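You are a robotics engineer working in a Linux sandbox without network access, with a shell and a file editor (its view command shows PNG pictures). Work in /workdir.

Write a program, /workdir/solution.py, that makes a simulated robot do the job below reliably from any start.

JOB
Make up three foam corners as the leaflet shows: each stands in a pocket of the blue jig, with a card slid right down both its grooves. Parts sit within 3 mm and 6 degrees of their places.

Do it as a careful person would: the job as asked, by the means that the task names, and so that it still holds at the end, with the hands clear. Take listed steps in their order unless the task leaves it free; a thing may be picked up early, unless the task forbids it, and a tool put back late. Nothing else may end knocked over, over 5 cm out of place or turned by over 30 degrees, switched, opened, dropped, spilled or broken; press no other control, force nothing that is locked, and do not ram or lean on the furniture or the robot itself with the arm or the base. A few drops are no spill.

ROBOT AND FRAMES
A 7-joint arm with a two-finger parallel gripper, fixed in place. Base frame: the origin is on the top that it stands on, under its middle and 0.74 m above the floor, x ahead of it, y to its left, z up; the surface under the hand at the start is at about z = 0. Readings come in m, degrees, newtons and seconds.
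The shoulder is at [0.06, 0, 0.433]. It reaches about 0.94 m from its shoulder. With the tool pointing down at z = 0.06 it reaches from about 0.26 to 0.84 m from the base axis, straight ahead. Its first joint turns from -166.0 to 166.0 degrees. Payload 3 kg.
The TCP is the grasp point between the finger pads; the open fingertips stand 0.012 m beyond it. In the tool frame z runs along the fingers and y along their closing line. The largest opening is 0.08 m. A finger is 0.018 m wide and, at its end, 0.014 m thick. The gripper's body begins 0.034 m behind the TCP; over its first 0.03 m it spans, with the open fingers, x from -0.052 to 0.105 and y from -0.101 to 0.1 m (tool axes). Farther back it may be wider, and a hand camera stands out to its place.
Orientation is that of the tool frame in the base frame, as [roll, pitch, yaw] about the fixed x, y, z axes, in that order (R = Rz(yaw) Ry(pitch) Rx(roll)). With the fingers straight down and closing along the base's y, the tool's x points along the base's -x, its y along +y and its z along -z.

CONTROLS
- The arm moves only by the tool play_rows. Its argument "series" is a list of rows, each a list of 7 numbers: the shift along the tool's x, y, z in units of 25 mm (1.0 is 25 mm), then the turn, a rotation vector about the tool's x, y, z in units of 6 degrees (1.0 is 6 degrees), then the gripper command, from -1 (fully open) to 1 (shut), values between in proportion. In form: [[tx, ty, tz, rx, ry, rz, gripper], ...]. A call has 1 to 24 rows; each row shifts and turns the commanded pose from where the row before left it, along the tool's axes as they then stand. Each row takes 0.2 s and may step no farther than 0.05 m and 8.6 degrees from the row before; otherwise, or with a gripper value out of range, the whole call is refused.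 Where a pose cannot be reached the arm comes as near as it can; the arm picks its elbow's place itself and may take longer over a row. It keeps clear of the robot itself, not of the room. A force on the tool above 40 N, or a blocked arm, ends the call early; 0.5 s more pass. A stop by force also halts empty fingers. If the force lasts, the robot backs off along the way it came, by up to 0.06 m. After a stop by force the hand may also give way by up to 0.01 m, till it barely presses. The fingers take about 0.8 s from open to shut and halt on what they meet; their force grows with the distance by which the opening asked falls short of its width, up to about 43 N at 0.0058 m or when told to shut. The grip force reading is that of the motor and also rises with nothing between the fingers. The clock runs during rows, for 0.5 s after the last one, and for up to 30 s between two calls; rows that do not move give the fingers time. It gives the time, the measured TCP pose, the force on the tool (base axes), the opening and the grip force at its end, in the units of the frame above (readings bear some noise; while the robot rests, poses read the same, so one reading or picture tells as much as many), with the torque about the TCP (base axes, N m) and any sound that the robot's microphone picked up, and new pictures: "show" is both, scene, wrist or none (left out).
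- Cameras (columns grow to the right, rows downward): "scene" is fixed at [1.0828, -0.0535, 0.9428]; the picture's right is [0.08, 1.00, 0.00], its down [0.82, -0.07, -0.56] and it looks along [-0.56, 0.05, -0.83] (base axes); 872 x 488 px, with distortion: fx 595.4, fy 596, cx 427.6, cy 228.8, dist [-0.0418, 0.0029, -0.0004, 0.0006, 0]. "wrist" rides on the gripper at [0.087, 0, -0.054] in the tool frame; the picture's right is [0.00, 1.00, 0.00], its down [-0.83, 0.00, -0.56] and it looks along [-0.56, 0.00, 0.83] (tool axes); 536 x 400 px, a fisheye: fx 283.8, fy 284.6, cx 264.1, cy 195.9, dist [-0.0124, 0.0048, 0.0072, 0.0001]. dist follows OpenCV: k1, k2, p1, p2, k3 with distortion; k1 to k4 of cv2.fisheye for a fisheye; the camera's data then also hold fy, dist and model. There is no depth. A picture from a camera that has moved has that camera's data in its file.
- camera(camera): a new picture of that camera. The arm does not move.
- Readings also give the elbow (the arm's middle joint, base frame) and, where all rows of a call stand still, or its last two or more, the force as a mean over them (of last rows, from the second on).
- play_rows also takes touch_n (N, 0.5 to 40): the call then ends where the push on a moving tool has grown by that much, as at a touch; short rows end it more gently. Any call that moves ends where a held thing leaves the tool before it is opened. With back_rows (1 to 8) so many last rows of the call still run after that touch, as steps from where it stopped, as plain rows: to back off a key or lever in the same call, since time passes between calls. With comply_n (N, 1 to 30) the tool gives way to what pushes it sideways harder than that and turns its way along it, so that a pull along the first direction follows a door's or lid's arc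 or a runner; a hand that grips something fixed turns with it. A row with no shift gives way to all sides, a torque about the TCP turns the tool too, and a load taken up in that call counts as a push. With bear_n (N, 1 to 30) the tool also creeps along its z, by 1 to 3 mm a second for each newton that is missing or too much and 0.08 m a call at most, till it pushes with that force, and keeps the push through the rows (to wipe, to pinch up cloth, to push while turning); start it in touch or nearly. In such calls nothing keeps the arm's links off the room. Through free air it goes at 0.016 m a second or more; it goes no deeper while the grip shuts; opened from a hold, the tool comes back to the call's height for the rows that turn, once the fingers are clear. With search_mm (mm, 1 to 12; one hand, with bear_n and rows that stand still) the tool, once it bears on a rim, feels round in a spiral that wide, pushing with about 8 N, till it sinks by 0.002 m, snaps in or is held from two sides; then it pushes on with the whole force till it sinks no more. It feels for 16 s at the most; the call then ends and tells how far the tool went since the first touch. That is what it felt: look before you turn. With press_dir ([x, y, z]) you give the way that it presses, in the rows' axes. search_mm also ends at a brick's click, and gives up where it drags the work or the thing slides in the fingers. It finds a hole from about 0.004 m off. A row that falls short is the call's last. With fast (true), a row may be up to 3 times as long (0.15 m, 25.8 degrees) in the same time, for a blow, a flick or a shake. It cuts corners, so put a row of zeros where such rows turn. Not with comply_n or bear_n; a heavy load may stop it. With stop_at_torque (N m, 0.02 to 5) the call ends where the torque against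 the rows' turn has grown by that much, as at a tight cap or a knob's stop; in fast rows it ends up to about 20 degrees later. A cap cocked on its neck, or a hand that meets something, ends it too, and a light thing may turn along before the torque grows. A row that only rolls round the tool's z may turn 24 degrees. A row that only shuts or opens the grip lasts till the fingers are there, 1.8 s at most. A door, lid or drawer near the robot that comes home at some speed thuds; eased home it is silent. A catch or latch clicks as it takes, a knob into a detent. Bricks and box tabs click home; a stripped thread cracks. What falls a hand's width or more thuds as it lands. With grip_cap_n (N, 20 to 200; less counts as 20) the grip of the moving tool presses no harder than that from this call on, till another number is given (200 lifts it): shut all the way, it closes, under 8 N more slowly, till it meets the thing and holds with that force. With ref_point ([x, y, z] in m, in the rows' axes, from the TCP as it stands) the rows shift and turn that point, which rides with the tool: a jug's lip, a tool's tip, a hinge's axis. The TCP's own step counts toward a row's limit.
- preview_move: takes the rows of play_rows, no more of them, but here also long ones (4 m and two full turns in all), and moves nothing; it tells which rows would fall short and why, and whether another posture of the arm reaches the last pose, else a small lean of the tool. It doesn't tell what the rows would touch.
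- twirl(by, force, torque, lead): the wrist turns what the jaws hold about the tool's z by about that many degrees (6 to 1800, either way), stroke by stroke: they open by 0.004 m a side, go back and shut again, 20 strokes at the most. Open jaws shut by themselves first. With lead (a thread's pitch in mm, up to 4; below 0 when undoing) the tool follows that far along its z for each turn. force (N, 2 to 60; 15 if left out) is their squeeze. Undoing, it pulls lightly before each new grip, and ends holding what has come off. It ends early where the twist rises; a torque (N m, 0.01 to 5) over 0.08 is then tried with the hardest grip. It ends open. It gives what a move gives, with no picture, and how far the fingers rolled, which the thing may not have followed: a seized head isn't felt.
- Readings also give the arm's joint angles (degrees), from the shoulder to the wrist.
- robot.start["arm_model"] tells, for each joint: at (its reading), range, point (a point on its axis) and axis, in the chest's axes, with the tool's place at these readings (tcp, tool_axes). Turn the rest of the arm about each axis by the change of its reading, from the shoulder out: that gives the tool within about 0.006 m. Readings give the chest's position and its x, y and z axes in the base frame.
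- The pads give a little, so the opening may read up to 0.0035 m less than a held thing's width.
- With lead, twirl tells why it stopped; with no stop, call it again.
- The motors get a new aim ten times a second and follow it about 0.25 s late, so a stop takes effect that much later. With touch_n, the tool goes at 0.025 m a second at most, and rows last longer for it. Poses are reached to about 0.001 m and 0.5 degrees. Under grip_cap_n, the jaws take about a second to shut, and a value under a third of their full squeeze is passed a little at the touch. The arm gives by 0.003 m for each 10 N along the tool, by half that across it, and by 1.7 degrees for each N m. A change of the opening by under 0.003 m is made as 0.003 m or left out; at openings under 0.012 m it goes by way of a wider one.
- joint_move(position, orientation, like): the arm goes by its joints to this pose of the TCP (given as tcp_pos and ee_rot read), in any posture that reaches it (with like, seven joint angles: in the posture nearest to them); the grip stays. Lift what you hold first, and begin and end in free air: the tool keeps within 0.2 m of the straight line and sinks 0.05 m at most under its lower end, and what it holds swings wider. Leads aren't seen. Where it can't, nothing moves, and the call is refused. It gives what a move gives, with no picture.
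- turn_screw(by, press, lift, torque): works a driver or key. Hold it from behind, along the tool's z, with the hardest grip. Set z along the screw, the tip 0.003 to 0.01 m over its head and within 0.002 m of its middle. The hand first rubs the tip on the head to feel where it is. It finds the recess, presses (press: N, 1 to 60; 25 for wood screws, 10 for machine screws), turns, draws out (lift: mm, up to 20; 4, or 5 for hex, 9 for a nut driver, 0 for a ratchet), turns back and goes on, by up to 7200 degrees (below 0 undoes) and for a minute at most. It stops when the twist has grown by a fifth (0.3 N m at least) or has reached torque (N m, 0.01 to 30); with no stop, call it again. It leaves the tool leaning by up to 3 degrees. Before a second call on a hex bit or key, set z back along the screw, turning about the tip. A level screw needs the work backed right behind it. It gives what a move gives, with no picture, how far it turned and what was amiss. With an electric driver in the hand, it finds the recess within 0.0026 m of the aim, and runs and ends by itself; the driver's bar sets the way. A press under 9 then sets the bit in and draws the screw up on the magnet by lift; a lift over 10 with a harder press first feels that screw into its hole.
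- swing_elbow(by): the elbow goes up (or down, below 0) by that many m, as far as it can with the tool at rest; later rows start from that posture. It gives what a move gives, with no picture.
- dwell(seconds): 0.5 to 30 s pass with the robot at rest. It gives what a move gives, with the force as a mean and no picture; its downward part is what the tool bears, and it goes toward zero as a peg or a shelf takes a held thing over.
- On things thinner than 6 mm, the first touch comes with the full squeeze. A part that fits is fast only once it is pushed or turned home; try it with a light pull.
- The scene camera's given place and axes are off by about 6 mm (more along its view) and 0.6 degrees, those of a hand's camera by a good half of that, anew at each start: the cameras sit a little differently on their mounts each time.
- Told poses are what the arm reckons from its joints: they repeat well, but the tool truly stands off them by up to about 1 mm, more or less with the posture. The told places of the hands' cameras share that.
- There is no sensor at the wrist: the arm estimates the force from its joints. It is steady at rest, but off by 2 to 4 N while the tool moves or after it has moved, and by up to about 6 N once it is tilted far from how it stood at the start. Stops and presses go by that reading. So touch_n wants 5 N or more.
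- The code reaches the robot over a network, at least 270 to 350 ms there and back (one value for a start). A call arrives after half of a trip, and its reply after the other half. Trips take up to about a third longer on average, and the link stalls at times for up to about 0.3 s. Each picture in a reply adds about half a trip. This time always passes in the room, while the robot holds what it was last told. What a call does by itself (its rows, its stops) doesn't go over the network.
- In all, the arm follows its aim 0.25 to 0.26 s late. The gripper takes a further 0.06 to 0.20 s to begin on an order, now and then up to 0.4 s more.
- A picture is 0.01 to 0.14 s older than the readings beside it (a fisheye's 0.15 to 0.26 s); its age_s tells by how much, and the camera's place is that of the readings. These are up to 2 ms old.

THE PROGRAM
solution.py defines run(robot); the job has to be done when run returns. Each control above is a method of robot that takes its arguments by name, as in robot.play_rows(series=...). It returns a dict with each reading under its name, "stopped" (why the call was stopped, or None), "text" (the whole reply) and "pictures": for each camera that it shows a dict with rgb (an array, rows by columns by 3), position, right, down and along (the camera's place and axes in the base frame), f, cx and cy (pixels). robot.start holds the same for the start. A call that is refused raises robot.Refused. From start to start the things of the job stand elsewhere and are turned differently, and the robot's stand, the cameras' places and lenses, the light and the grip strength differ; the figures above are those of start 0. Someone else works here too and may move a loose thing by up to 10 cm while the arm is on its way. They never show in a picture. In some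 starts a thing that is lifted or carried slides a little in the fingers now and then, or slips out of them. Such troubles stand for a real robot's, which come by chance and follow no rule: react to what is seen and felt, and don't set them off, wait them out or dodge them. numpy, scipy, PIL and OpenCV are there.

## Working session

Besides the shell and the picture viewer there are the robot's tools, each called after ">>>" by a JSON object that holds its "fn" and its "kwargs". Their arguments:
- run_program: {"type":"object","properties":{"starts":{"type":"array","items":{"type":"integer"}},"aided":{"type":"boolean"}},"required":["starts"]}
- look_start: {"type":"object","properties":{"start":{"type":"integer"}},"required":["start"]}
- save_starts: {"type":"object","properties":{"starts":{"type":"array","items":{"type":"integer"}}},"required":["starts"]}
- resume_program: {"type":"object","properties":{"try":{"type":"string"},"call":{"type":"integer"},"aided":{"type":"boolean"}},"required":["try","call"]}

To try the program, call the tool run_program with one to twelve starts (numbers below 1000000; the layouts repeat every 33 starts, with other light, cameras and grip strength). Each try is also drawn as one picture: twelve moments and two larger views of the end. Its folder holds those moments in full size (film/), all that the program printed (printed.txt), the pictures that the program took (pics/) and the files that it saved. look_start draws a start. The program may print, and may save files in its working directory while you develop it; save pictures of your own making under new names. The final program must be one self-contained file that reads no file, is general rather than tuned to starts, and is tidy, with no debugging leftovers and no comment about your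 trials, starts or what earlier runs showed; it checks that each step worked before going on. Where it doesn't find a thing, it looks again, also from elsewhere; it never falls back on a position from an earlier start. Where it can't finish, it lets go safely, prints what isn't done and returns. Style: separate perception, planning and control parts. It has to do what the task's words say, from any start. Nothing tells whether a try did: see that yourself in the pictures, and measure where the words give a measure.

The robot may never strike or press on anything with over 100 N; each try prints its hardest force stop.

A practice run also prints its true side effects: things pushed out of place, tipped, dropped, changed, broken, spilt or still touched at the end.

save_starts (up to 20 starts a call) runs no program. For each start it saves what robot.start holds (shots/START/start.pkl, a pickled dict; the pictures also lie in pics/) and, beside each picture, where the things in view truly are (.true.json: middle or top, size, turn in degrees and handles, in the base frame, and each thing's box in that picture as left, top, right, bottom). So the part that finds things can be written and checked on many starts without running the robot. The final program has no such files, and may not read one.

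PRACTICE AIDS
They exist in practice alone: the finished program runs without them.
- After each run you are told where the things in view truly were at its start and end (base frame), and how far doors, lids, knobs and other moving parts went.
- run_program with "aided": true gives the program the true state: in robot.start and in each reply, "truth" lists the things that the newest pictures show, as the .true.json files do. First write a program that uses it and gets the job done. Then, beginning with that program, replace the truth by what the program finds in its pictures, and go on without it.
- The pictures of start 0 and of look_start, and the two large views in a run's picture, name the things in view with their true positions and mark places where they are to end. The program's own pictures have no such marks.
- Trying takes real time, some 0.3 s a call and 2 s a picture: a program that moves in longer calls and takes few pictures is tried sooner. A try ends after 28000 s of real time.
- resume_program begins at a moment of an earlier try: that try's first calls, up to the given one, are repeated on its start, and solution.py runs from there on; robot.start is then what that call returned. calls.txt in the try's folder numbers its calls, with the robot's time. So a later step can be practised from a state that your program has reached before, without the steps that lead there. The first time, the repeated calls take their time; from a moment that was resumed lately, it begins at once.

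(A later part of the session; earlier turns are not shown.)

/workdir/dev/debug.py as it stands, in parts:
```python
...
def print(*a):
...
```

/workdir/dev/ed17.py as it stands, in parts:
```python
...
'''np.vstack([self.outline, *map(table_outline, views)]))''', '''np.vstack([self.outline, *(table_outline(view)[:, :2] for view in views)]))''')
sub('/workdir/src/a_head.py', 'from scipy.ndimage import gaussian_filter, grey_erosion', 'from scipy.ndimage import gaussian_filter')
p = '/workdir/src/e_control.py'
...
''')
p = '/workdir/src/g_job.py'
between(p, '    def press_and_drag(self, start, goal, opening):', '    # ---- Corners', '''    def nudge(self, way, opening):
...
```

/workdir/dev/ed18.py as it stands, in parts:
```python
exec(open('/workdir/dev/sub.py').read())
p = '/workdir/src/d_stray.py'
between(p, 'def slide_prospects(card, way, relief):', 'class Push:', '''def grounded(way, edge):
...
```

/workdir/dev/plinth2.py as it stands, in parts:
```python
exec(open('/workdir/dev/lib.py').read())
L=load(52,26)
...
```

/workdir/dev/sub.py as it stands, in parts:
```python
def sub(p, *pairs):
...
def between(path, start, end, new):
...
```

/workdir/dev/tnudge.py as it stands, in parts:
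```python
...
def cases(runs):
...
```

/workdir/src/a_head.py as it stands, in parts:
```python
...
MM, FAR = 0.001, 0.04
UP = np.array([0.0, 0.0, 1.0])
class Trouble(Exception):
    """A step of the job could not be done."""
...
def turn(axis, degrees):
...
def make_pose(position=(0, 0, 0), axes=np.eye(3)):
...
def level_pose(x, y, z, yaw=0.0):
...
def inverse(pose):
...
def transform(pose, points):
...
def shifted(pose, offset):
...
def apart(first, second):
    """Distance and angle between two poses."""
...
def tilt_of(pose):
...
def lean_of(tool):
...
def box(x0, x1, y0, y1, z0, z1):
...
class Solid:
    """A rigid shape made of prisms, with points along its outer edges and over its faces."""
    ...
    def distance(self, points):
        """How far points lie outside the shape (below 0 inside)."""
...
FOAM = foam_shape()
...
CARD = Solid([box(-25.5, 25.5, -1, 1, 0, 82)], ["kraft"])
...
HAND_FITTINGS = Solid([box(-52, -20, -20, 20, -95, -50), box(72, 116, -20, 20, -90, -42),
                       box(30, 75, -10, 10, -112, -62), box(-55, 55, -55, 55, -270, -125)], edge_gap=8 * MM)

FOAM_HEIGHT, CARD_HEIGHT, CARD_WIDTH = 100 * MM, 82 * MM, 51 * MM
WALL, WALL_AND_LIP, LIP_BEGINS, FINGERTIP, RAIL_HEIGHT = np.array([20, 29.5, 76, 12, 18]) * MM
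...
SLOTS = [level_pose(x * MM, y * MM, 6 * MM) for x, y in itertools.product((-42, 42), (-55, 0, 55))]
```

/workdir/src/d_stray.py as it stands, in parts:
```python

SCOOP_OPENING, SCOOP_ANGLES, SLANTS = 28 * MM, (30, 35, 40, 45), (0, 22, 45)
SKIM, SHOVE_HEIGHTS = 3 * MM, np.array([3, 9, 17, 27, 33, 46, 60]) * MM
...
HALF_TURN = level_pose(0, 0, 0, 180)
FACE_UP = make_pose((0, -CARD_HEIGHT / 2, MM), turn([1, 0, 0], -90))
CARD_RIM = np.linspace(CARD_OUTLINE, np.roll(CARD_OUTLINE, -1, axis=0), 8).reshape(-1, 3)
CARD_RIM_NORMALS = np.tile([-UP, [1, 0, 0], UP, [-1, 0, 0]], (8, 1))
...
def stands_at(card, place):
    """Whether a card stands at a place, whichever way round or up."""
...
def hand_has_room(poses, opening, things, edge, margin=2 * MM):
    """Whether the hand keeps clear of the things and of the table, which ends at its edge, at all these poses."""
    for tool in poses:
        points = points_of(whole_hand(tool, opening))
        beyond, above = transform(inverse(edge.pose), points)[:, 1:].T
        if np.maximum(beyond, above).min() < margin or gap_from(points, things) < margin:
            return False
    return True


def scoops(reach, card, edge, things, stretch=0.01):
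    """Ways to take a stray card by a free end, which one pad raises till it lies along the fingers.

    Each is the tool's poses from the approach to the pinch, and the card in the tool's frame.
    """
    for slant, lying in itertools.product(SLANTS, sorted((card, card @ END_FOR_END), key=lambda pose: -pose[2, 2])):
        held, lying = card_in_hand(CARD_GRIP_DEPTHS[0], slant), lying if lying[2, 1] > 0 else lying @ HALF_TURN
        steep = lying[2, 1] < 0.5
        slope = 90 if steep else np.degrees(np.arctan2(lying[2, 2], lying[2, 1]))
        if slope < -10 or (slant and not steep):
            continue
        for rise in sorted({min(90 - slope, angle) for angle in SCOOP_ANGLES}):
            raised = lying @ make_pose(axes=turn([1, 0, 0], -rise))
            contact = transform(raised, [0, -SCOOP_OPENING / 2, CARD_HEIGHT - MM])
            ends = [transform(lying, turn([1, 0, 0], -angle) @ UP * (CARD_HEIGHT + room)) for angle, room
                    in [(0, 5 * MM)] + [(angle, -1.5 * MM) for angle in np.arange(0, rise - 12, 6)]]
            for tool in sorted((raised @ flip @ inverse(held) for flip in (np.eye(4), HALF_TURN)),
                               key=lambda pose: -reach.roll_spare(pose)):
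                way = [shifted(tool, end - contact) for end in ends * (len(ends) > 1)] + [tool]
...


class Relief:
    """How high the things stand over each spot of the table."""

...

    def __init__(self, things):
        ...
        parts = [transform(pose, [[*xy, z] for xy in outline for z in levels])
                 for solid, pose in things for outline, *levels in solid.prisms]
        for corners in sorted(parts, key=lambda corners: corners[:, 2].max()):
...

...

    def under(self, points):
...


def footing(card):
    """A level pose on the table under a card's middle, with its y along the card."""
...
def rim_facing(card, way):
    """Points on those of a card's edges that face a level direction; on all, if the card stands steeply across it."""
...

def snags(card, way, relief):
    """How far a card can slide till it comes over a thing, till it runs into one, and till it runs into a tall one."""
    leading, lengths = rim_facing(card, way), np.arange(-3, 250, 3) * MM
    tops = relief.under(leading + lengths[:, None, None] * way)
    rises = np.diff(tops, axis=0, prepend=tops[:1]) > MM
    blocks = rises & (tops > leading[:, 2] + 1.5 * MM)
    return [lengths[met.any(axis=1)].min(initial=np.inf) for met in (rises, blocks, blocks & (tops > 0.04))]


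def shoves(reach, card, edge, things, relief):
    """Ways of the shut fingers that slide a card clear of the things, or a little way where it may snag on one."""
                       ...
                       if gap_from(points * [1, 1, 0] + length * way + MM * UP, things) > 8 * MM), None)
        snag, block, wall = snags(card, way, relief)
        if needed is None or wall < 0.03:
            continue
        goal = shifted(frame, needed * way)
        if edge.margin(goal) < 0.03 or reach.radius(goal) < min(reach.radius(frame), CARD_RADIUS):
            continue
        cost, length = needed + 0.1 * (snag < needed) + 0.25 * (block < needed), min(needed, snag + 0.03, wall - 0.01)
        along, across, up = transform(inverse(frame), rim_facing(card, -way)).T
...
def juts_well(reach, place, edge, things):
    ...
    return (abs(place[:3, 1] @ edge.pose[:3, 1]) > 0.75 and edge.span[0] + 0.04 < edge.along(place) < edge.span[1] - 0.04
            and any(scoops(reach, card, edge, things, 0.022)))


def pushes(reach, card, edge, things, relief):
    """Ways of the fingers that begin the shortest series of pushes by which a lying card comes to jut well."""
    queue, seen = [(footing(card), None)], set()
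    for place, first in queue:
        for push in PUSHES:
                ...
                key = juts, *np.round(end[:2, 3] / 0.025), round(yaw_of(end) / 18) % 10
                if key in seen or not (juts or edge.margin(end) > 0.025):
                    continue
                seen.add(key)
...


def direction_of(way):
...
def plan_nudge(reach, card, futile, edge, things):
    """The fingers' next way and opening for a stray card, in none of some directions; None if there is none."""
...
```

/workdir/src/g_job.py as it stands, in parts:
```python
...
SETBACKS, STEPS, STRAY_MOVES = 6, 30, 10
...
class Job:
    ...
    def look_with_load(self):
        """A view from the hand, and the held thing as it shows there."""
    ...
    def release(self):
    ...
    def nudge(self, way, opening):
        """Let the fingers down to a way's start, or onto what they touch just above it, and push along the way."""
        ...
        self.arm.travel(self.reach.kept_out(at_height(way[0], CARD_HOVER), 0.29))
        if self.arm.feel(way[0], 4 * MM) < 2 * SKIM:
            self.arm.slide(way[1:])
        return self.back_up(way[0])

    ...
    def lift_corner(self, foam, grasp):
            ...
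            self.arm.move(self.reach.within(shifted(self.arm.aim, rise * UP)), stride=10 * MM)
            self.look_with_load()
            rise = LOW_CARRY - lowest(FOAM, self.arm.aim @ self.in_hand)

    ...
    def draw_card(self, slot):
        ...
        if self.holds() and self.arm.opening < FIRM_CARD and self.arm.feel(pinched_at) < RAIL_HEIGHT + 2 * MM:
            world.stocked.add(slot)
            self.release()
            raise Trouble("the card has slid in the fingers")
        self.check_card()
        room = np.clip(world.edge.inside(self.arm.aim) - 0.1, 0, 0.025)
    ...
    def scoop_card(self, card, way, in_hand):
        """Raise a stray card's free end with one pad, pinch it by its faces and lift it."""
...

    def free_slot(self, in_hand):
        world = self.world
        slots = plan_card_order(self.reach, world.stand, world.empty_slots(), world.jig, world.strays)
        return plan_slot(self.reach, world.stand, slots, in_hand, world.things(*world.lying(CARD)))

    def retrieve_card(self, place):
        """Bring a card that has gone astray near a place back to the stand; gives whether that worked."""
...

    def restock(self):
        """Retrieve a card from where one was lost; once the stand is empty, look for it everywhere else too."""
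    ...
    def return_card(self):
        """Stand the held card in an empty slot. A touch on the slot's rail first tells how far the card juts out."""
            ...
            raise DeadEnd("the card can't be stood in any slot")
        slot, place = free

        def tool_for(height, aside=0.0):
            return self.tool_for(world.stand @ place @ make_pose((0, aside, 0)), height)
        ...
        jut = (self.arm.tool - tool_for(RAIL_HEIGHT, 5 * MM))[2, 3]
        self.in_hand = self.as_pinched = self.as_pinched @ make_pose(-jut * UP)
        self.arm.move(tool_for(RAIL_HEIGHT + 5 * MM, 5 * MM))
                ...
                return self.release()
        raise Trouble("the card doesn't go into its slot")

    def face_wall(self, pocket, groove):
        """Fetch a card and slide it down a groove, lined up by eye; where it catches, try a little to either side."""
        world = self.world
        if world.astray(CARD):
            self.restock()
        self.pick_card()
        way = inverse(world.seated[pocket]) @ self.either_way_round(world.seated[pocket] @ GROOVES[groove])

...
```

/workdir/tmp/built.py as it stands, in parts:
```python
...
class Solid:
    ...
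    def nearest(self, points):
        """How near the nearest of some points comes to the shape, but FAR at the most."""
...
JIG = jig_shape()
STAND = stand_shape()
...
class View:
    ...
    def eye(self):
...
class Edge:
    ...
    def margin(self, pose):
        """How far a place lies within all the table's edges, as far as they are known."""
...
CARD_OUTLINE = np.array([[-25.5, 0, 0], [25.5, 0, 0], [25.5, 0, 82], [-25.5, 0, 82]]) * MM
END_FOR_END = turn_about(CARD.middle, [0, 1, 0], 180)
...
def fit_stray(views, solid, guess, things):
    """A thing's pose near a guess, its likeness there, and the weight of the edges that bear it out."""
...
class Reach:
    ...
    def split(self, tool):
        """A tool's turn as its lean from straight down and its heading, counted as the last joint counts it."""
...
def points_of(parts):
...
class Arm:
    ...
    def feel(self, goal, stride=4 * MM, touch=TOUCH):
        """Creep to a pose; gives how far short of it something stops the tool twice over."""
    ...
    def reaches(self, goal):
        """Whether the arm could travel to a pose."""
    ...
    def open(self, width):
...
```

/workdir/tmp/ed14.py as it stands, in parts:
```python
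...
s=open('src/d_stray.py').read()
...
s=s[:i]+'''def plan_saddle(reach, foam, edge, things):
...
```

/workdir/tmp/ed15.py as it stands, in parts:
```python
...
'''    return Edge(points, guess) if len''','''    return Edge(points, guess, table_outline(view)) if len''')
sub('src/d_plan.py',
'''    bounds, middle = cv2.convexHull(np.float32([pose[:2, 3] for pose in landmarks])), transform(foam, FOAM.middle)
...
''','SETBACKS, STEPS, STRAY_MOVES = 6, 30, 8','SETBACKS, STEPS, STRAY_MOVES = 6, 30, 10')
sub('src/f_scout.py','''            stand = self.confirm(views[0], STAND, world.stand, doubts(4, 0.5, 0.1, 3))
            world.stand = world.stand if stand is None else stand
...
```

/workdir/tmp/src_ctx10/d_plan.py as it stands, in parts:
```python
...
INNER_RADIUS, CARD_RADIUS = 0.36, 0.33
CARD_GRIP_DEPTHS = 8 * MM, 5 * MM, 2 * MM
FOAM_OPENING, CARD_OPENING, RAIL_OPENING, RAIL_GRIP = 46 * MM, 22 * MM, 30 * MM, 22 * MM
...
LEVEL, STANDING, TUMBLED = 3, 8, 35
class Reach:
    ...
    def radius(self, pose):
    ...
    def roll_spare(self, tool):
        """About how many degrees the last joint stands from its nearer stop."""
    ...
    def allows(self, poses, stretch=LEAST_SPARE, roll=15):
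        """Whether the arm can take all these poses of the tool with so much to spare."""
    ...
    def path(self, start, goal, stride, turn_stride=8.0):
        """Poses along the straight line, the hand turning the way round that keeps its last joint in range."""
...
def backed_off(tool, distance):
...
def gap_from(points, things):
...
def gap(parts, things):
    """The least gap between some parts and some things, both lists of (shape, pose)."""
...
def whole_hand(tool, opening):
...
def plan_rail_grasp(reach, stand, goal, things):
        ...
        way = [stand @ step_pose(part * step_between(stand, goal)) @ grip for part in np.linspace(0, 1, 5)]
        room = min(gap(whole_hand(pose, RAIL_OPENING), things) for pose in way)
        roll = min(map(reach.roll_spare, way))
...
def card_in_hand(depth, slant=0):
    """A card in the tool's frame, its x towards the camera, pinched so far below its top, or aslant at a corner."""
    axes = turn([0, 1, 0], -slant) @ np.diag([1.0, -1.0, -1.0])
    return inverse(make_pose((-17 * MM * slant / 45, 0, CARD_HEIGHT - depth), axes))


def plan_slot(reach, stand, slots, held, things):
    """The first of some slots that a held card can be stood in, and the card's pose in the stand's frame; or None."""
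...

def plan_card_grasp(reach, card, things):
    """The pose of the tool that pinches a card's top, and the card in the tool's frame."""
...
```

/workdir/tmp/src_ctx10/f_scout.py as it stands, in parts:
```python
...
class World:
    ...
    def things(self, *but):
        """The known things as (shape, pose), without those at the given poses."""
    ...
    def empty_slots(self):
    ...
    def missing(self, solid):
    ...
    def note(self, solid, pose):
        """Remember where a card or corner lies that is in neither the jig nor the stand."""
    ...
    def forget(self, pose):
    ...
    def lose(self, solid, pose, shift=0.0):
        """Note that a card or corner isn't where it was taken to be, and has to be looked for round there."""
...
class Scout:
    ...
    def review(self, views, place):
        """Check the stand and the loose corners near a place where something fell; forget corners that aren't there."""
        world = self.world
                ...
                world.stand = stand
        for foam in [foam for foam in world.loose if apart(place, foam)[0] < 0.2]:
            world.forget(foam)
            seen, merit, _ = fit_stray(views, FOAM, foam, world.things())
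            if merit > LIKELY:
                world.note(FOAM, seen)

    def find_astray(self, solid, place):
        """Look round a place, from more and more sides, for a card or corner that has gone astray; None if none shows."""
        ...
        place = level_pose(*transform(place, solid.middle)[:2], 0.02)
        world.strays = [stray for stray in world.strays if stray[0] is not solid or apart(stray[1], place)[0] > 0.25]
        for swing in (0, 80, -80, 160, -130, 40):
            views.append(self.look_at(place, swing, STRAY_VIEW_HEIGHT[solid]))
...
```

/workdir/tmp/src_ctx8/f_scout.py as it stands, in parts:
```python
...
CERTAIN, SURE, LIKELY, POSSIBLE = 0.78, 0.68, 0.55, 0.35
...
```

View /workdir/tmp/n0.png

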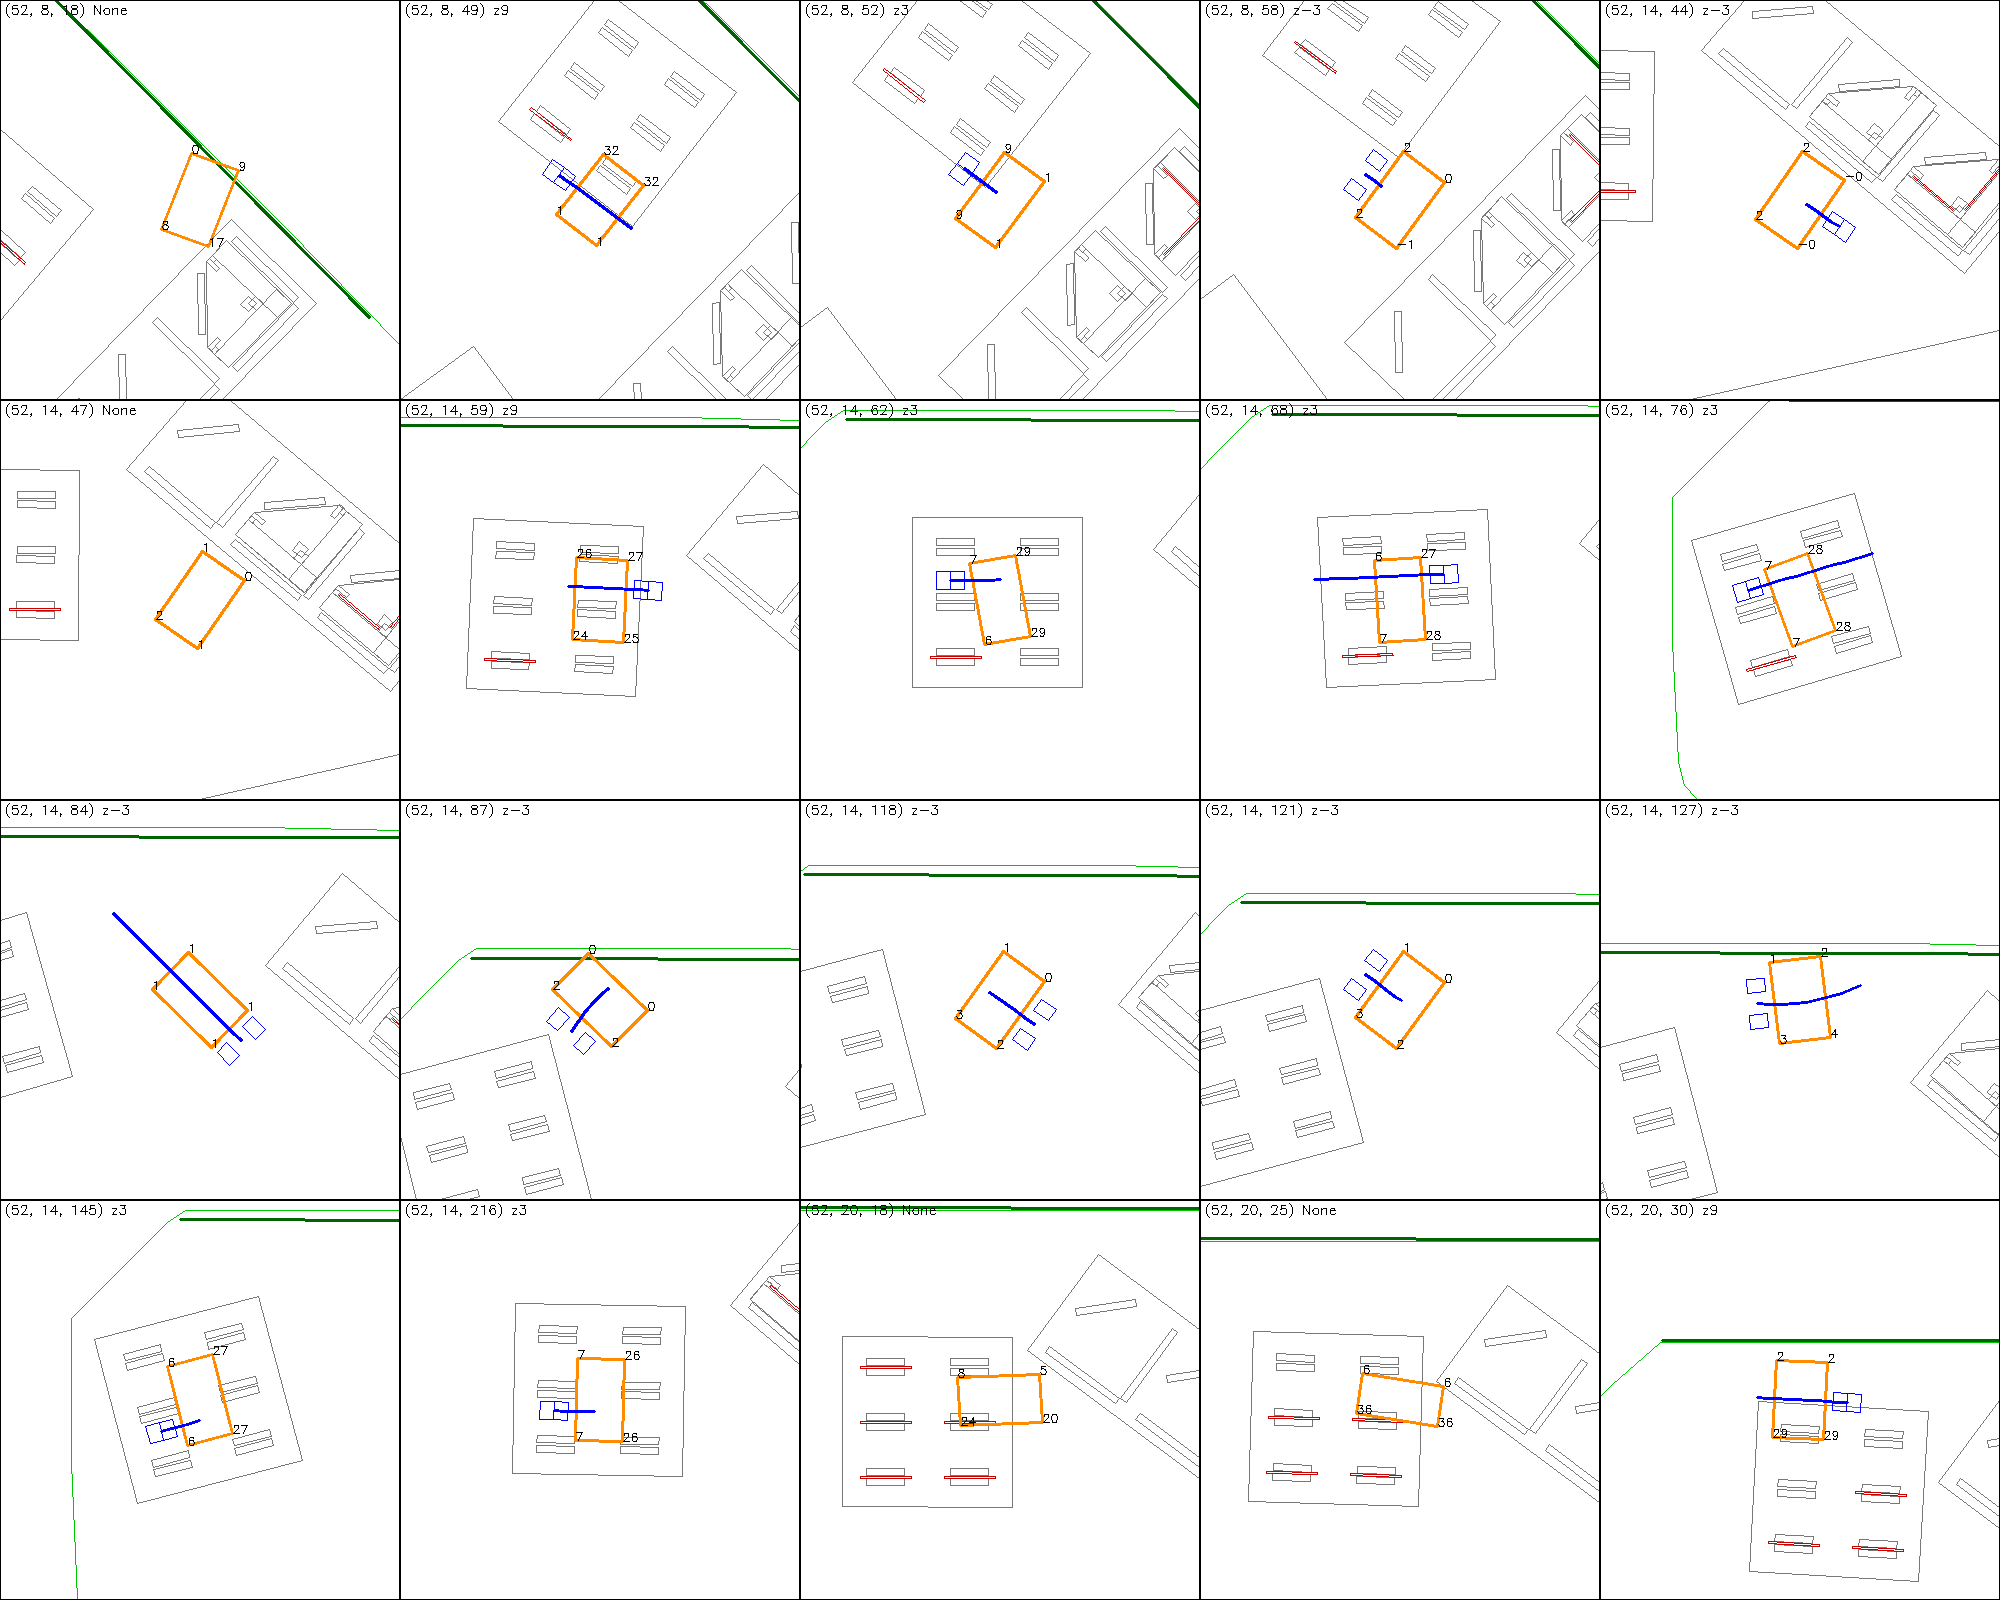

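```bash
cd /workdir; cp -r src tmp/src_ctx11; cat > dev/ed19.py <<'EOF'
import sys; sys.path.insert(0, '/workdir/dev')
from sub import sub, between
sub('src/a_head.py', '''box(-55, 55, -55, 55, -270, -125)], edge_gap=8 * MM)
''', '''box(-55, 55, -55, 55, -270, -125)], edge_gap=8 * MM)
ROBOT_BODY = [(Solid([box(-150, 150, -220, 220, 0, 106)], edge_gap=0.2, skin_gap=0.2), np.eye(4))]
''')
sub('src/d_plan.py', "room = min(gap(whole_hand(pose, RAIL_OPENING), things) for pose in way)",
    "room = min(gap(whole_hand(pose, RAIL_OPENING), things + ROBOT_BODY) for pose in way)",
    "(-17 * MM * slant / 45, 0,", "(-17 * MM * min(slant / 45, 1), 0,")
between('src/d_plan.py', 'def plan_slot(', 'def plan_card_grasp', '')
sub('src/d_stray.py', "SCOOP_OPENING, SCOOP_ANGLES, SLANTS = 28 * MM, (30, 35, 40, 45), (0, 22, 45)", "SCOOP_OPENING, SCOOP_ANGLES = 28 * MM, (30, 35, 40, 45)",
'''CARD_RIM = np.linspace''', '''ON_SIDE = make_pose(CARD_WIDTH / 2 * UP, turn([0, 1, 0], 90)) @ make_pose(-CARD.middle)
END_HOLDS = [(np.eye(4), card_in_hand(CARD_GRIP_DEPTHS[0], slant)) for slant in (0, 22, 45, 55)]
SIDE_HOLDS = [(ON_SIDE, card_in_hand(CARD_GRIP_DEPTHS[0]) @ level_pose(aside * MM, 0, CARD_HEIGHT - CARD_WIDTH))
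              for aside in (0, 12, -12, 24, -24)]
CARD_RIM = np.linspace''',
"gap_from(points, things) < margin:", "gap_from(points, things + ROBOT_BODY) < margin:",
"for solid, pose in things for outline, *levels in solid.prisms]", "for solid, pose in things + ROBOT_BODY for outline, *levels in solid.prisms]",
"any(scoops(reach, card, edge, things, 0.022))", "any(scoops(reach, card, END_HOLDS, edge, things, 0.022))")
between('src/d_stray.py', 'def scoops(', 'class Relief', '''def scoop_way(reach, lying, height, held, edge, things, stretch):
    """Ways of the tool to raise a lying card about the x of a frame, by its edge so far along z, and pinch it there."""
    steep = lying[2, 1] < 0.5
    slope = 90 if steep else np.degrees(np.arctan2(lying[2, 2], lying[2, 1]))
    if slope < -10 or (held[2, 2] > -0.99 and not steep):
        return
    for rise in sorted({min(90 - slope, angle) for angle in SCOOP_ANGLES}):
        raised = lying @ make_pose(axes=turn([1, 0, 0], -rise))
        contact = transform(raised, [0, -SCOOP_OPENING / 2, height - MM])
        ends = [transform(lying, turn([1, 0, 0], -angle) @ UP * (height + room)) for angle, room
                in [(0, 5 * MM)] + [(angle, -1.5 * MM) for angle in np.arange(0, rise - 12, 6)]]
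        for tool in sorted((raised @ flip @ inverse(held) for flip in (np.eye(4), HALF_TURN)),
                           key=lambda pose: -reach.roll_spare(pose)):
            way = [shifted(tool, end - contact) for end in ends * (len(ends) > 1)] + [tool]
            way.insert(0, backed_off(way[0], 0.03))
            if (lean_of(tool) < 70 and reach.allows(way, stretch, 10 + stretch / 2 / MM)
                    and hand_has_room(way[:2] + way[:1:-3], SCOOP_OPENING, things, edge)):
                yield way


def scoops(reach, card, holds, edge, things, stretch=0.01):
    """Ways to take a stray card by a free edge, which one pad raises till it lies along the fingers.

    A hold is the card's pose in a frame under its lower edge, and that frame in the tool's.
    Each result is the tool's poses from the approach to the pinch, and the card in the tool's frame.
    """
    for stance, held in holds:
        frames = [pose @ inverse(stance) for pose in (card, card @ END_FOR_END)]
        for frame in sorted(frames, key=lambda frame: -frame[2, 2]):
            lying, height = frame if frame[2, 1] > 0 else frame @ HALF_TURN, 2 * transform(stance, CARD.middle)[2]
            for way in scoop_way(reach, lying, height, held, edge, things, stretch):
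                yield way, held @ stance


def plan_slot(reach, stand, slots, held, edge, things):
    """The first of some slots that a held card can be stood in, and the card's pose in the stand's frame; or None.

    A card that is held by its side is stood on its other side, where it can then be taken by an end.
    """
    upright = abs(held[2, 2]) > 0.3
    for slot in slots:
        places = [SLOTS[slot] @ flip @ (np.eye(4) if upright else ON_SIDE) for flip in (np.eye(4), HALF_TURN)]
        for place in sorted(places, key=lambda place: -reach.roll_spare(stand @ place @ inverse(held))):
            tool = stand @ place @ inverse(held)
            if (reach.allows([tool]) and hand_has_room([tool], 10 * MM, things, edge, 0.0)
                    and (upright or any(scoops(reach, stand @ place, END_HOLDS, edge, things, 0.02)))):
                return slot, place
    return None


''')
between('src/d_stray.py', 'def snags(', 'def shoves(', '''def snags(card, way, relief):
    """How far a card can slide till it comes over a thing, and till it runs into one."""
    leading, lengths = rim_facing(card, way), np.arange(-3, 250, 3) * MM
    tops = relief.under(leading + lengths[:, None, None] * way)
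    rises = np.diff(tops, axis=0, prepend=tops[:1]) > MM
    return [lengths[met.any(axis=1)].min(initial=np.inf) for met in (rises, rises & (tops > leading[:, 2] + 1.5 * MM))]


''')
sub('src/d_stray.py', '''        snag, block, wall = snags(card, way, relief)
        if needed is None or wall < 0.03:
            continue
''', '''        snag, block = snags(card, way, relief)
        if needed is None or block < 0.03:
            continue
''', "min(needed, snag + 0.03, wall - 0.01)", "min(needed, snag + 0.03, block - 0.01)",
"min(reach.radius(frame), CARD_RADIUS)", "min(reach.radius(frame), INNER_RADIUS)",
'''                if key in seen or not (juts or edge.margin(end) > 0.025):
''', '''                if key in seen or reach.radius(end) < innermost or not (juts or edge.margin(end) > 0.025):
''', '''    queue, seen = [(footing(card), None)], set()
''', '''    queue, seen, innermost = [(footing(card), None)], set(), min(reach.radius(footing(card)), INNER_RADIUS)
''')
sub('src/g_job.py', '''        if self.arm.feel(way[0], 4 * MM) < 2 * SKIM:
''', '''        if self.arm.feel(shifted(way[0], 3 * SKIM * UP)) < SKIM and self.arm.feel(way[0], 1.5 * MM) < 2 * SKIM:
''', "slots, in_hand, world.things(*world.lying(CARD)))", "slots, in_hand, world.edge, world.things(*but))",
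"def free_slot(self, in_hand):", "def free_slot(self, in_hand, *but):")
between('src/g_job.py', '    def retrieve_card(', '    def restock(', '''    def try_scoop(self, card):
        """Scoop a stray card up and stand it in a slot, if there is a way to; gives whether there was."""
        world = self.world
        for way, in_hand in scoops(self.reach, card, END_HOLDS + SIDE_HOLDS, world.edge, world.things(card)):
            if self.free_slot(in_hand, card) and self.arm.reaches(way[1]):
                self.scoop_card(card, way, in_hand)
                self.return_card()
                return True
        return False

    def retrieve_card(self, place):
        """Bring a card that has gone astray near a place back to the stand; gives whether that worked."""
        world, futile, before, stock = self.world, [], np.eye(4), len(self.world.stocked)
        for _ in range(STRAY_MOVES):
            if (card := self.scout.find_astray(CARD, place)) is None:
                return False
            if CARD.distance(transform(inverse(world.stand @ before) @ card, CARD_OUTLINE)).max() > 8 * MM:
                futile, before = [], inverse(world.stand) @ card
            if slots := [slot for slot in world.empty_slots() if stands_at(card, world.stand @ SLOTS[slot])]:
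                world.stocked.add(slots[0])
                world.forget(card)
            elif not self.try_scoop(card):
                if not (nudge := plan_nudge(self.reach, card, futile, world.edge, world.things(card))):
                    return False
                futile.append(direction_of(nudge[0]))
                world.lose(CARD, card, self.nudge(*nudge))
            if len(world.stocked) > stock:
                return True
            place = world.lost_at[CARD][-1]
        return False

''')
sub('src/g_job.py', '''        slot, place = free
''', '''        slot, place = free
        upright = tilt_of(place) < LEVEL
''', "self.as_pinched @ make_pose(-jut * UP)", "self.as_pinched @ make_pose(-jut * place[2, :3])",
'''        self.look_with_load()
        for aside in (0, 0.7''', '''        if upright:
            self.look_with_load()
        for aside in (0, 0.7''', '''                world.stocked.add(slot)
                return self.release()
        raise Trouble("the card doesn't go into its slot")
''', '''                break
        else:
            raise Trouble("the card doesn't go into its slot")
        if upright:
            world.stocked.add(slot)
        else:
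            world.lose(CARD, world.stand @ place)
        self.release()
''')
sub('src/f_scout.py', '''        """Check the stand and the loose corners near a place where something fell; forget corners that aren't there."""''',
'''        """Check the stand and the loose parts near a place where something fell; forget parts that aren't there."""''',
'''        for foam in [foam for foam in world.loose if apart(place, foam)[0] < 0.2]:
            world.forget(foam)
            seen, merit, _ = fit_stray(views, FOAM, foam, world.things())
            if merit > LIKELY:
                world.note(FOAM, seen)
''', '''        for solid, pose in [(FOAM, foam) for foam in world.loose] + world.strays:
            if apart(place, pose)[0] < 0.2:
                world.forget(pose)
                seen, merit, _ = fit_stray(views, solid, pose, world.things())
                if merit > LIKELY:
                    world.note(solid, seen)
''', '''        world.strays = [stray for stray in world.strays if stray[0] is not solid or apart(stray[1], place)[0] > 0.25]
''', '''        nearest = min(world.lying(solid), key=lambda pose: apart(pose, place)[0], default=None)
        if nearest is not None and apart(nearest, place)[0] < (0.05 if world.missing(solid) else 0.25):
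            world.forget(nearest)
''')
EOF
python3 dev/ed19.py; cat dev/sub.py; grep -n "find_astray" src/*.py
```

```text
def sub(p, *pairs):
    s=open(p).read()
    for a,b in zip(pairs[::2],pairs[1::2]):
        assert s.count(a)==1,(p,a,s.count(a))
        s=s.replace(a,b)
    open(p,'w').write(s)
def between(path, start, end, new):
    s=open(path).read(); i=s.index(start); j=s.index(end,i) if end else len(s)
    open(path,'w').write(s[:i]+new+s[j:])
src/f_scout.py:219:            if world.astray(FOAM) and (foam := self.find_astray(FOAM, place)) is not None:
src/f_scout.py:225:            if likely and (foam := self.find_astray(FOAM, place)) is not None:
src/f_scout.py:244:    def find_astray(self, solid, place):
src/g_job.py:396:            if (card := self.scout.find_astray(CARD, place)) is None:
```

```bash
cd /workdir; cat > dev/ed20.py <<'EOF'
import sys; sys.path.insert(0, '/workdir/dev')
from sub import sub, between
sub('src/f_scout.py', '''        nearest = min(world.lying(solid), key=lambda pose: apart(pose, place)[0], default=None)
        if nearest is not None and apart(nearest, place)[0] < (0.05 if world.missing(solid) else 0.25):
            world.forget(nearest)
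''', '''        nearness = 0.03 if world.missing(solid) else 0.25
        known = [(np.linalg.norm((transform(pose, solid.middle) - place[:3, 3])[:2]), pose) for pose in world.lying(solid)]
        for distance, pose in sorted(known, key=lambda pair: pair[0])[:1]:
            if distance < nearness:
                world.forget(pose)
''')
EOF
python3 dev/ed20.py; cat > dev/tscoop.py <<'EOF'
exec(open('/workdir/dev/tnudge.py').read().split("if __name__")[0])
for key, R, card, edge, things in cases(eval(sys.argv[1])):
    stand = next(p for s, p in things if s is STAND)
    out = []
    for empty in (0, 1):
        th = [t for t in things if not (empty and t[0] is CARD and STAND.distance(transform(inverse(stand), t[1][None, :3, 3]))[0] < 0.003)]
        if empty and len(th) == len(things): out.append('='); break
        slots = [k for k in range(6) if not any(s is CARD and apart(p, stand @ SLOTS[k])[0] < .005 for s, p in th)]
        t0 = time.time(); res = None; n = 0
        for way, held in scoops(R, card, END_HOLDS + SIDE_HOLDS, edge, th):
            n += 1
            if f := plan_slot(R, stand, slots, held, edge, th):
                res = '%s lean %.0f slot %d' % ('end' if abs(held[2, 2]) > .3 else 'SIDE', lean_of(way[-1]), f[0]); break
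        if res is None:
            nd = plan_nudge(R, card, [], edge, th)
            res = ('(%d) ' % n) + str(nd and 'z%.0f w%.0f %.0fmm' % (nd[0][0][2, 3] * 1e3 - 12, nd[1] * 1e3, apart(nd[0][0], nd[0][-1])[0] * 1e3))
        out.append('%s %.1fs' % (res, time.time() - t0))
    print(key, (transform(card, CARD.middle) * 1e3).round(), 'n%.0f' % np.degrees(np.arccos(abs(card[2, 1]))), ' | '.join(out))
EOF
python3 dev/tscoop.py "[(52,8),(52,14),(52,20),(52,26)]" 2>&1 | cut -c1-150
```

```text
(52, 8, 18) [596. 131.   8.] n11 (0) None 1.3s | (0) None 1.1s
(52, 8, 49) [402.  78.  17.] n22 (0) z9 w0 90mm 0.3s | (0) z9 w0 90mm 0.2s
(52, 8, 52) [448.  39.   5.] n9 (0) z3 w0 40mm 0.3s | (0) z3 w0 40mm 0.2s
(52, 8, 58) [441.   6.   1.] n3 (0) z-3 w22 21mm 0.1s | (0) z-3 w22 21mm 0.1s
(52, 14, 44) [356. 273.   1.] n2 (0) z-3 w0 40mm 0.2s | (0) z-3 w0 40mm 0.2s
(52, 14, 47) [331. 291.   1.] n2 (0) None 0.1s | (0) None 0.1s
(52, 14, 59) [172. 377.  25.] n1 (0) z9 w0 80mm 1.7s | (0) z9 w0 80mm 1.7s
(52, 14, 62) [104. 371.  18.] n26 SIDE lean 24 slot 1 0.1s | SIDE lean 24 slot 1 0.1s
(52, 14, 68) [ 79. 365.  17.] n24 (0) z3 w0 130mm 1.3s | (0) z3 w0 130mm 1.1s
(52, 14, 76) [-39. 350.  17.] n25 (0) z3 w0 130mm 0.4s | (0) z3 w0 130mm 0.4s
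(52, 14, 84) [192. 387.   1.] n0 (0) z-3 w22 180mm 0.2s | =
(52, 14, 87) [ 72. 509.   1.] n2 (0) z-3 w22 57mm 0.1s | =
(52, 14, 118) [139. 425.   1.] n1 (0) z-3 w22 56mm 0.2s | =
(52, 14, 121) [102. 453.   1.] n1 (0) z-3 w22 44mm 0.1s | =
(52, 14, 127) [147. 503.   2.] n2 (0) z-3 w22 105mm 0.1s | =
(52, 14, 145) [-38. 370.  16.] n24 (0) z3 w0 40mm 0.4s | =
(52, 14, 216) [127. 326.  17.] n22 (0) z3 w0 40mm 0.6s | =
(52, 20, 18) [248. 310.  14.] n17 (0) None 0.4s | (0) None 0.3s
(52, 20, 25) [238. 341.  21.] n35 (0) None 0.6s | SIDE lean 10 slot 0 0.1s
(52, 20, 30) [136. 443.  15.] n19 (0) z9 w0 90mm 0.2s | (0) z9 w0 90mm 0.2s
(52, 20, 33) [ 80. 450.   5.] n8 (0) z0 w0 50mm 0.3s | (0) z0 w0 50mm 0.2s
(52, 20, 36) [ 55. 418.   1.] n0 (0) z-3 w22 80mm 0.1s | (0) z-3 w22 80mm 0.1s
(52, 20, 39) [ 58. 467.   1.] n2 (0) z-3 w22 29mm 0.1s | (0) z-3 w22 29mm 0.1s
(52, 20, 62) [234. 365.  27.] n59 (0) None 0.2s | SIDE lean 1 slot 0 0.0s
(52, 20, 69) [231. 389.  31.] n58 (0) None 0.2s | SIDE lean 3 slot 0 0.0s
(52, 20, 78) [174. 324.  17.] n25 (0) None 0.3s | (0) None 0.2s
(52, 20, 81) [148. 332.  16.] n25 (0) None 0.4s | (0) z3 w0 50mm 0.3s
(52, 20, 122) [121. 328.  17.] n26 (0) z3 w0 40mm 0.4s | =
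(52, 20, 128) [204. 382.  18.] n21 (0) None 1.1s | =
(52, 20, 179) [ 86. 328.  18.] n28 SIDE lean 27 slot 1 0.2s | =
(52, 20, 185) [ 46. 334.  18.] n28 SIDE lean 27 slot 0 0.1s | =
(52, 20, 189) [145. 363.  17.] n26 (0) None 0.1s | =
(52, 20, 192) [193. 330.   1.] n3 (0) None 7.7s | =
(52, 20, 198) [168. 291.   0.] n1 (0) None 0.2s | =
(52, 26, 18) [216. 462.   2.] n3 (0) z-3 w0 40mm 12.9s | (0) z-3 w0 40mm 12.7s
(52, 26, 21) [237. 472.   2.] n2 (0) z-3 w22 80mm 0.1s | (0) z-3 w22 80mm 0.1s
(52, 26, 46) [164. 329.  27.] n3 (0) None 0.8s | (0) None 0.7s
(52, 26, 53) [164. 356.  26.] n2 (0) None 2.2s | (0) z9 w0 80mm 1.1s
(52, 26, 56) [109. 374.  22.] n22 (0) None 0.1s | (0) None 0.1s
(52, 26, 59) [ 74. 377.  17.] n25 (0) z3 w0 50mm 0.9s | (0) z3 w0 50mm 1.0s
(52, 26, 65) [ 49. 375.  17.] n24 (0) z3 w0 50mm 0.7s | (0) z3 w0 50mm 0.5s
(52, 26, 70) [227. 389.  12.] n15 (0) z-3 w0 60mm 0.2s | (0) z-3 w0 60mm 0.2s
(52, 26, 73) [224. 415.   2.] n1 (0) z-3 w22 145mm 0.3s | (0) z-3 w22 145mm 0.3s
(52, 26, 76) [336. 490.   2.] n1 (0) z-3 w22 138mm 0.1s | (0) z-3 w22 138mm 0.1s
(52, 26, 102) [ 18. 381.  18.] n24 (0) z3 w0 50mm 0.6s | (0) z3 w0 50mm 0.6s
(52, 26, 112) [ 25. 426.  17.] n24 (0) z3 w0 40mm 0.3s | =
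(52, 26, 118) [ -8. 431.  18.] n24 (0) z3 w0 120mm 0.3s | =
(52, 26, 122) [-123.  434.   17.] n23 (0) z7 w0 40mm 0.3s | =
(52, 26, 265) [  9. 362.  18.] n24 (0) z3 w0 40mm 0.5s | =
(52, 26, 277) [-23. 355.  17.] n24 (0) z3 w0 120mm 0.4s | =
```

```bash
cd /workdir; cat > dev/tscoop2.py <<'EOF'
exec(open('/workdir/dev/tnudge.py').read().split("if __name__")[0])
want = eval(sys.argv[1])
_h = hand_has_room
def hand_has_room(poses, opening, things, edge, margin=2*MM):
    out = []
    for tool in poses:
        pts = points_of(whole_hand(tool, opening))
        g = [(s.nearest(transform(inverse(p), pts)), s) for s, p in things + ROBOT_BODY]
        b = min(g, key=lambda x: x[0])
        out.append('%.0f/%.0f%s' % (pts[:, 2].min() * 1e3, b[0] * 1e3, {id(STAND): 's', id(CARD): 'c', id(FOAM): 'f', id(JIG): 'j'}.get(id(b[1]), 'o')))
    print('   lean %.0f' % lean_of(poses[0]), (transform(inverse(stand), poses[1][:3, 3]) * 1e3).round(), out)
    return _h(poses, opening, things, edge, margin)
for key, R, card, edge, things in cases(sorted({k[:2] for k in want})):
    if key not in want: continue
    stand = next(p for s, p in things if s is STAND)
    print(key, (transform(inverse(stand) @ card, CARD_OUTLINE) * 1e3).round().tolist())
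    print(len(list(scoops(R, card, SIDE_HOLDS[:int(sys.argv[2])], edge, things))))
EOF
python3 dev/tscoop2.py "[(52,26,112),(52,14,59)]" 2
```

```text
(52, 14, 59) [[19.0, -31.0, 25.0], [70.0, -32.0, 25.0], [71.0, 50.0, 27.0], [20.0, 51.0, 26.0]]
   lean 60 [62.  9. 35.] ['-21/-10f', '-36/-9f', '-23/-10f', '-36/-10f']
   lean 55 [62.  9. 33.] ['-12/-8f', '-30/-8f', '-13/-6j', '-25/-7j']
   lean 50 [61.  9. 32.] ['-4/-6j', '-23/-7j', '-2/-3j', '-13/-7j']
   lean 45 [60.  9. 31.] ['5/-5j', '-16/-6j', '9/1j', '-1/-3j', '-16/-6j']
   lean 60 [27.  9. 34.] ['-23/-3s', '-37/-3s', '-25/-3s', '-37/-3s']
   lean 60 [27.  9. 34.] ['-23/-3s', '-37/-3s', '-25/-3s', '-37/-3s']
   lean 55 [28.  9. 33.] ['-14/-3s', '-31/-3s', '-14/-3s', '-26/-3s']
   lean 55 [28.  9. 33.] ['-14/-3s', '-31/-3s', '-14/-3s', '-26/-3s']
   lean 50 [29.  9. 32.] ['-6/-2s', '-25/-3s', '-4/-3s', '-15/-3s']
   lean 50 [29.  9. 32.] ['-6/-2s', '-25/-3s', '-4/-3s', '-15/-3s']
   lean 45 [29.  9. 31.] ['3/-1c', '-18/-3s', '7/-2s', '-3/-3s', '-18/-3s']
   lean 45 [29.  9. 31.] ['3/-0s', '-18/-3s', '7/-2s', '-3/-3s', '-18/-3s']
   lean 60 [62. 21. 35.] ['-20/-10f', '-36/-9f', '-23/-8f', '-36/-9f']
   lean 55 [62. 21. 34.] ['-12/-8f', '-30/-7f', '-12/-6j', '-24/-7j']
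   lean 50 [61. 21. 32.] ['-4/-7j', '-23/-7j', '-2/-3j', '-13/-7j']
   lean 45 [61. 21. 31.] ['5/-7j', '-16/-6j', '9/-1j', '-1/-4j', '-16/-6j']
   lean 60 [27. 21. 35.] ['-22/-3s', '-37/-3s', '-24/-3s', '-37/-3s']
   lean 60 [27. -3. 34.] ['-23/-3s', '-38/-3s', '-25/-3s', '-38/-3s']
   lean 55 [28. 21. 33.] ['-14/-3s', '-31/-3s', '-14/-3s', '-26/-3s']
   lean 55 [28. -3. 33.] ['-15/-3s', '-32/-3s', '-14/-3s', '-26/-3s']
   lean 50 [29. 21. 32.] ['-6/-2s', '-25/-3s', '-3/-3s', '-14/-3s']
   lean 50 [29. -3. 32.] ['-6/-3s', '-25/-3s', '-4/-3s', '-15/-3s']
   lean 45 [29. 21. 31.] ['3/-1c', '-18/-3s', '8/-3s', '-3/-3s', '-18/-3s']
   lean 45 [29. -3. 30.] ['3/-1c', '-18/-3s', '7/-2s', '-3/-3s', '-18/-3s']
0
(52, 26, 112) [[21.0, -71.0, 7.0], [-25.0, -71.0, 28.0], [-25.0, 11.0, 28.0], [22.0, 11.0, 8.0]]
   lean 36 [-14. -30.  33.] ['24/8s', '0/0s', '10/7s', '-2/-2s']
   lean 36 [-14. -30.  33.] ['24/8s', '0/0s', '10/7s', '-2/-2s']
   lean 31 [-14. -30.  31.] ['32/9s', '6/1s', '19/7s', '8/3s']
   lean 31 [-14. -30.  31.] ['32/9s', '6/1s', '19/7s', '8/3s']
   lean 26 [-14. -30.  30.] ['33/10s', '7/1s', '23/7s', '13/7s']
   lean 26 [-14. -30.  30.] ['33/10s', '7/1s', '23/7s', '13/7s']
   lean 21 [-14. -30.  29.] ['35/11s', '7/1s', '26/7s', '17/7s', '4/-1s']
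   lean 21 [-14. -30.  29.] ['35/11s', '7/1s', '26/7s', '17/7s', '4/-1s']
   lean 36 [-14. -42.  33.] ['24/7s', '0/-3s', '10/-1s', '-2/-3s']
   lean 36 [-14. -18.  33.] ['25/7s', '0/-0s', '10/1s', '-2/-2s']
   lean 31 [-14. -42.  31.] ['32/8s', '6/-3s', '19/2s', '8/-3s']
   lean 31 [-14. -18.  31.] ['32/8s', '6/-0s', '19/3s', '8/1s']
   lean 26 [-14. -42.  30.] ['33/10s', '6/-3s', '23/4s', '13/-3s']
   lean 26 [-14. -18.  30.] ['34/10s', '7/1s', '23/5s', '13/1s']
   lean 21 [-14. -42.  29.] ['35/11s', '7/-3s', '26/6s', '17/0s', '4/-3s']
   lean 21 [-14. -18.  29.] ['35/11s', '7/1s', '26/6s', '17/1s', '4/-1s']
0
```

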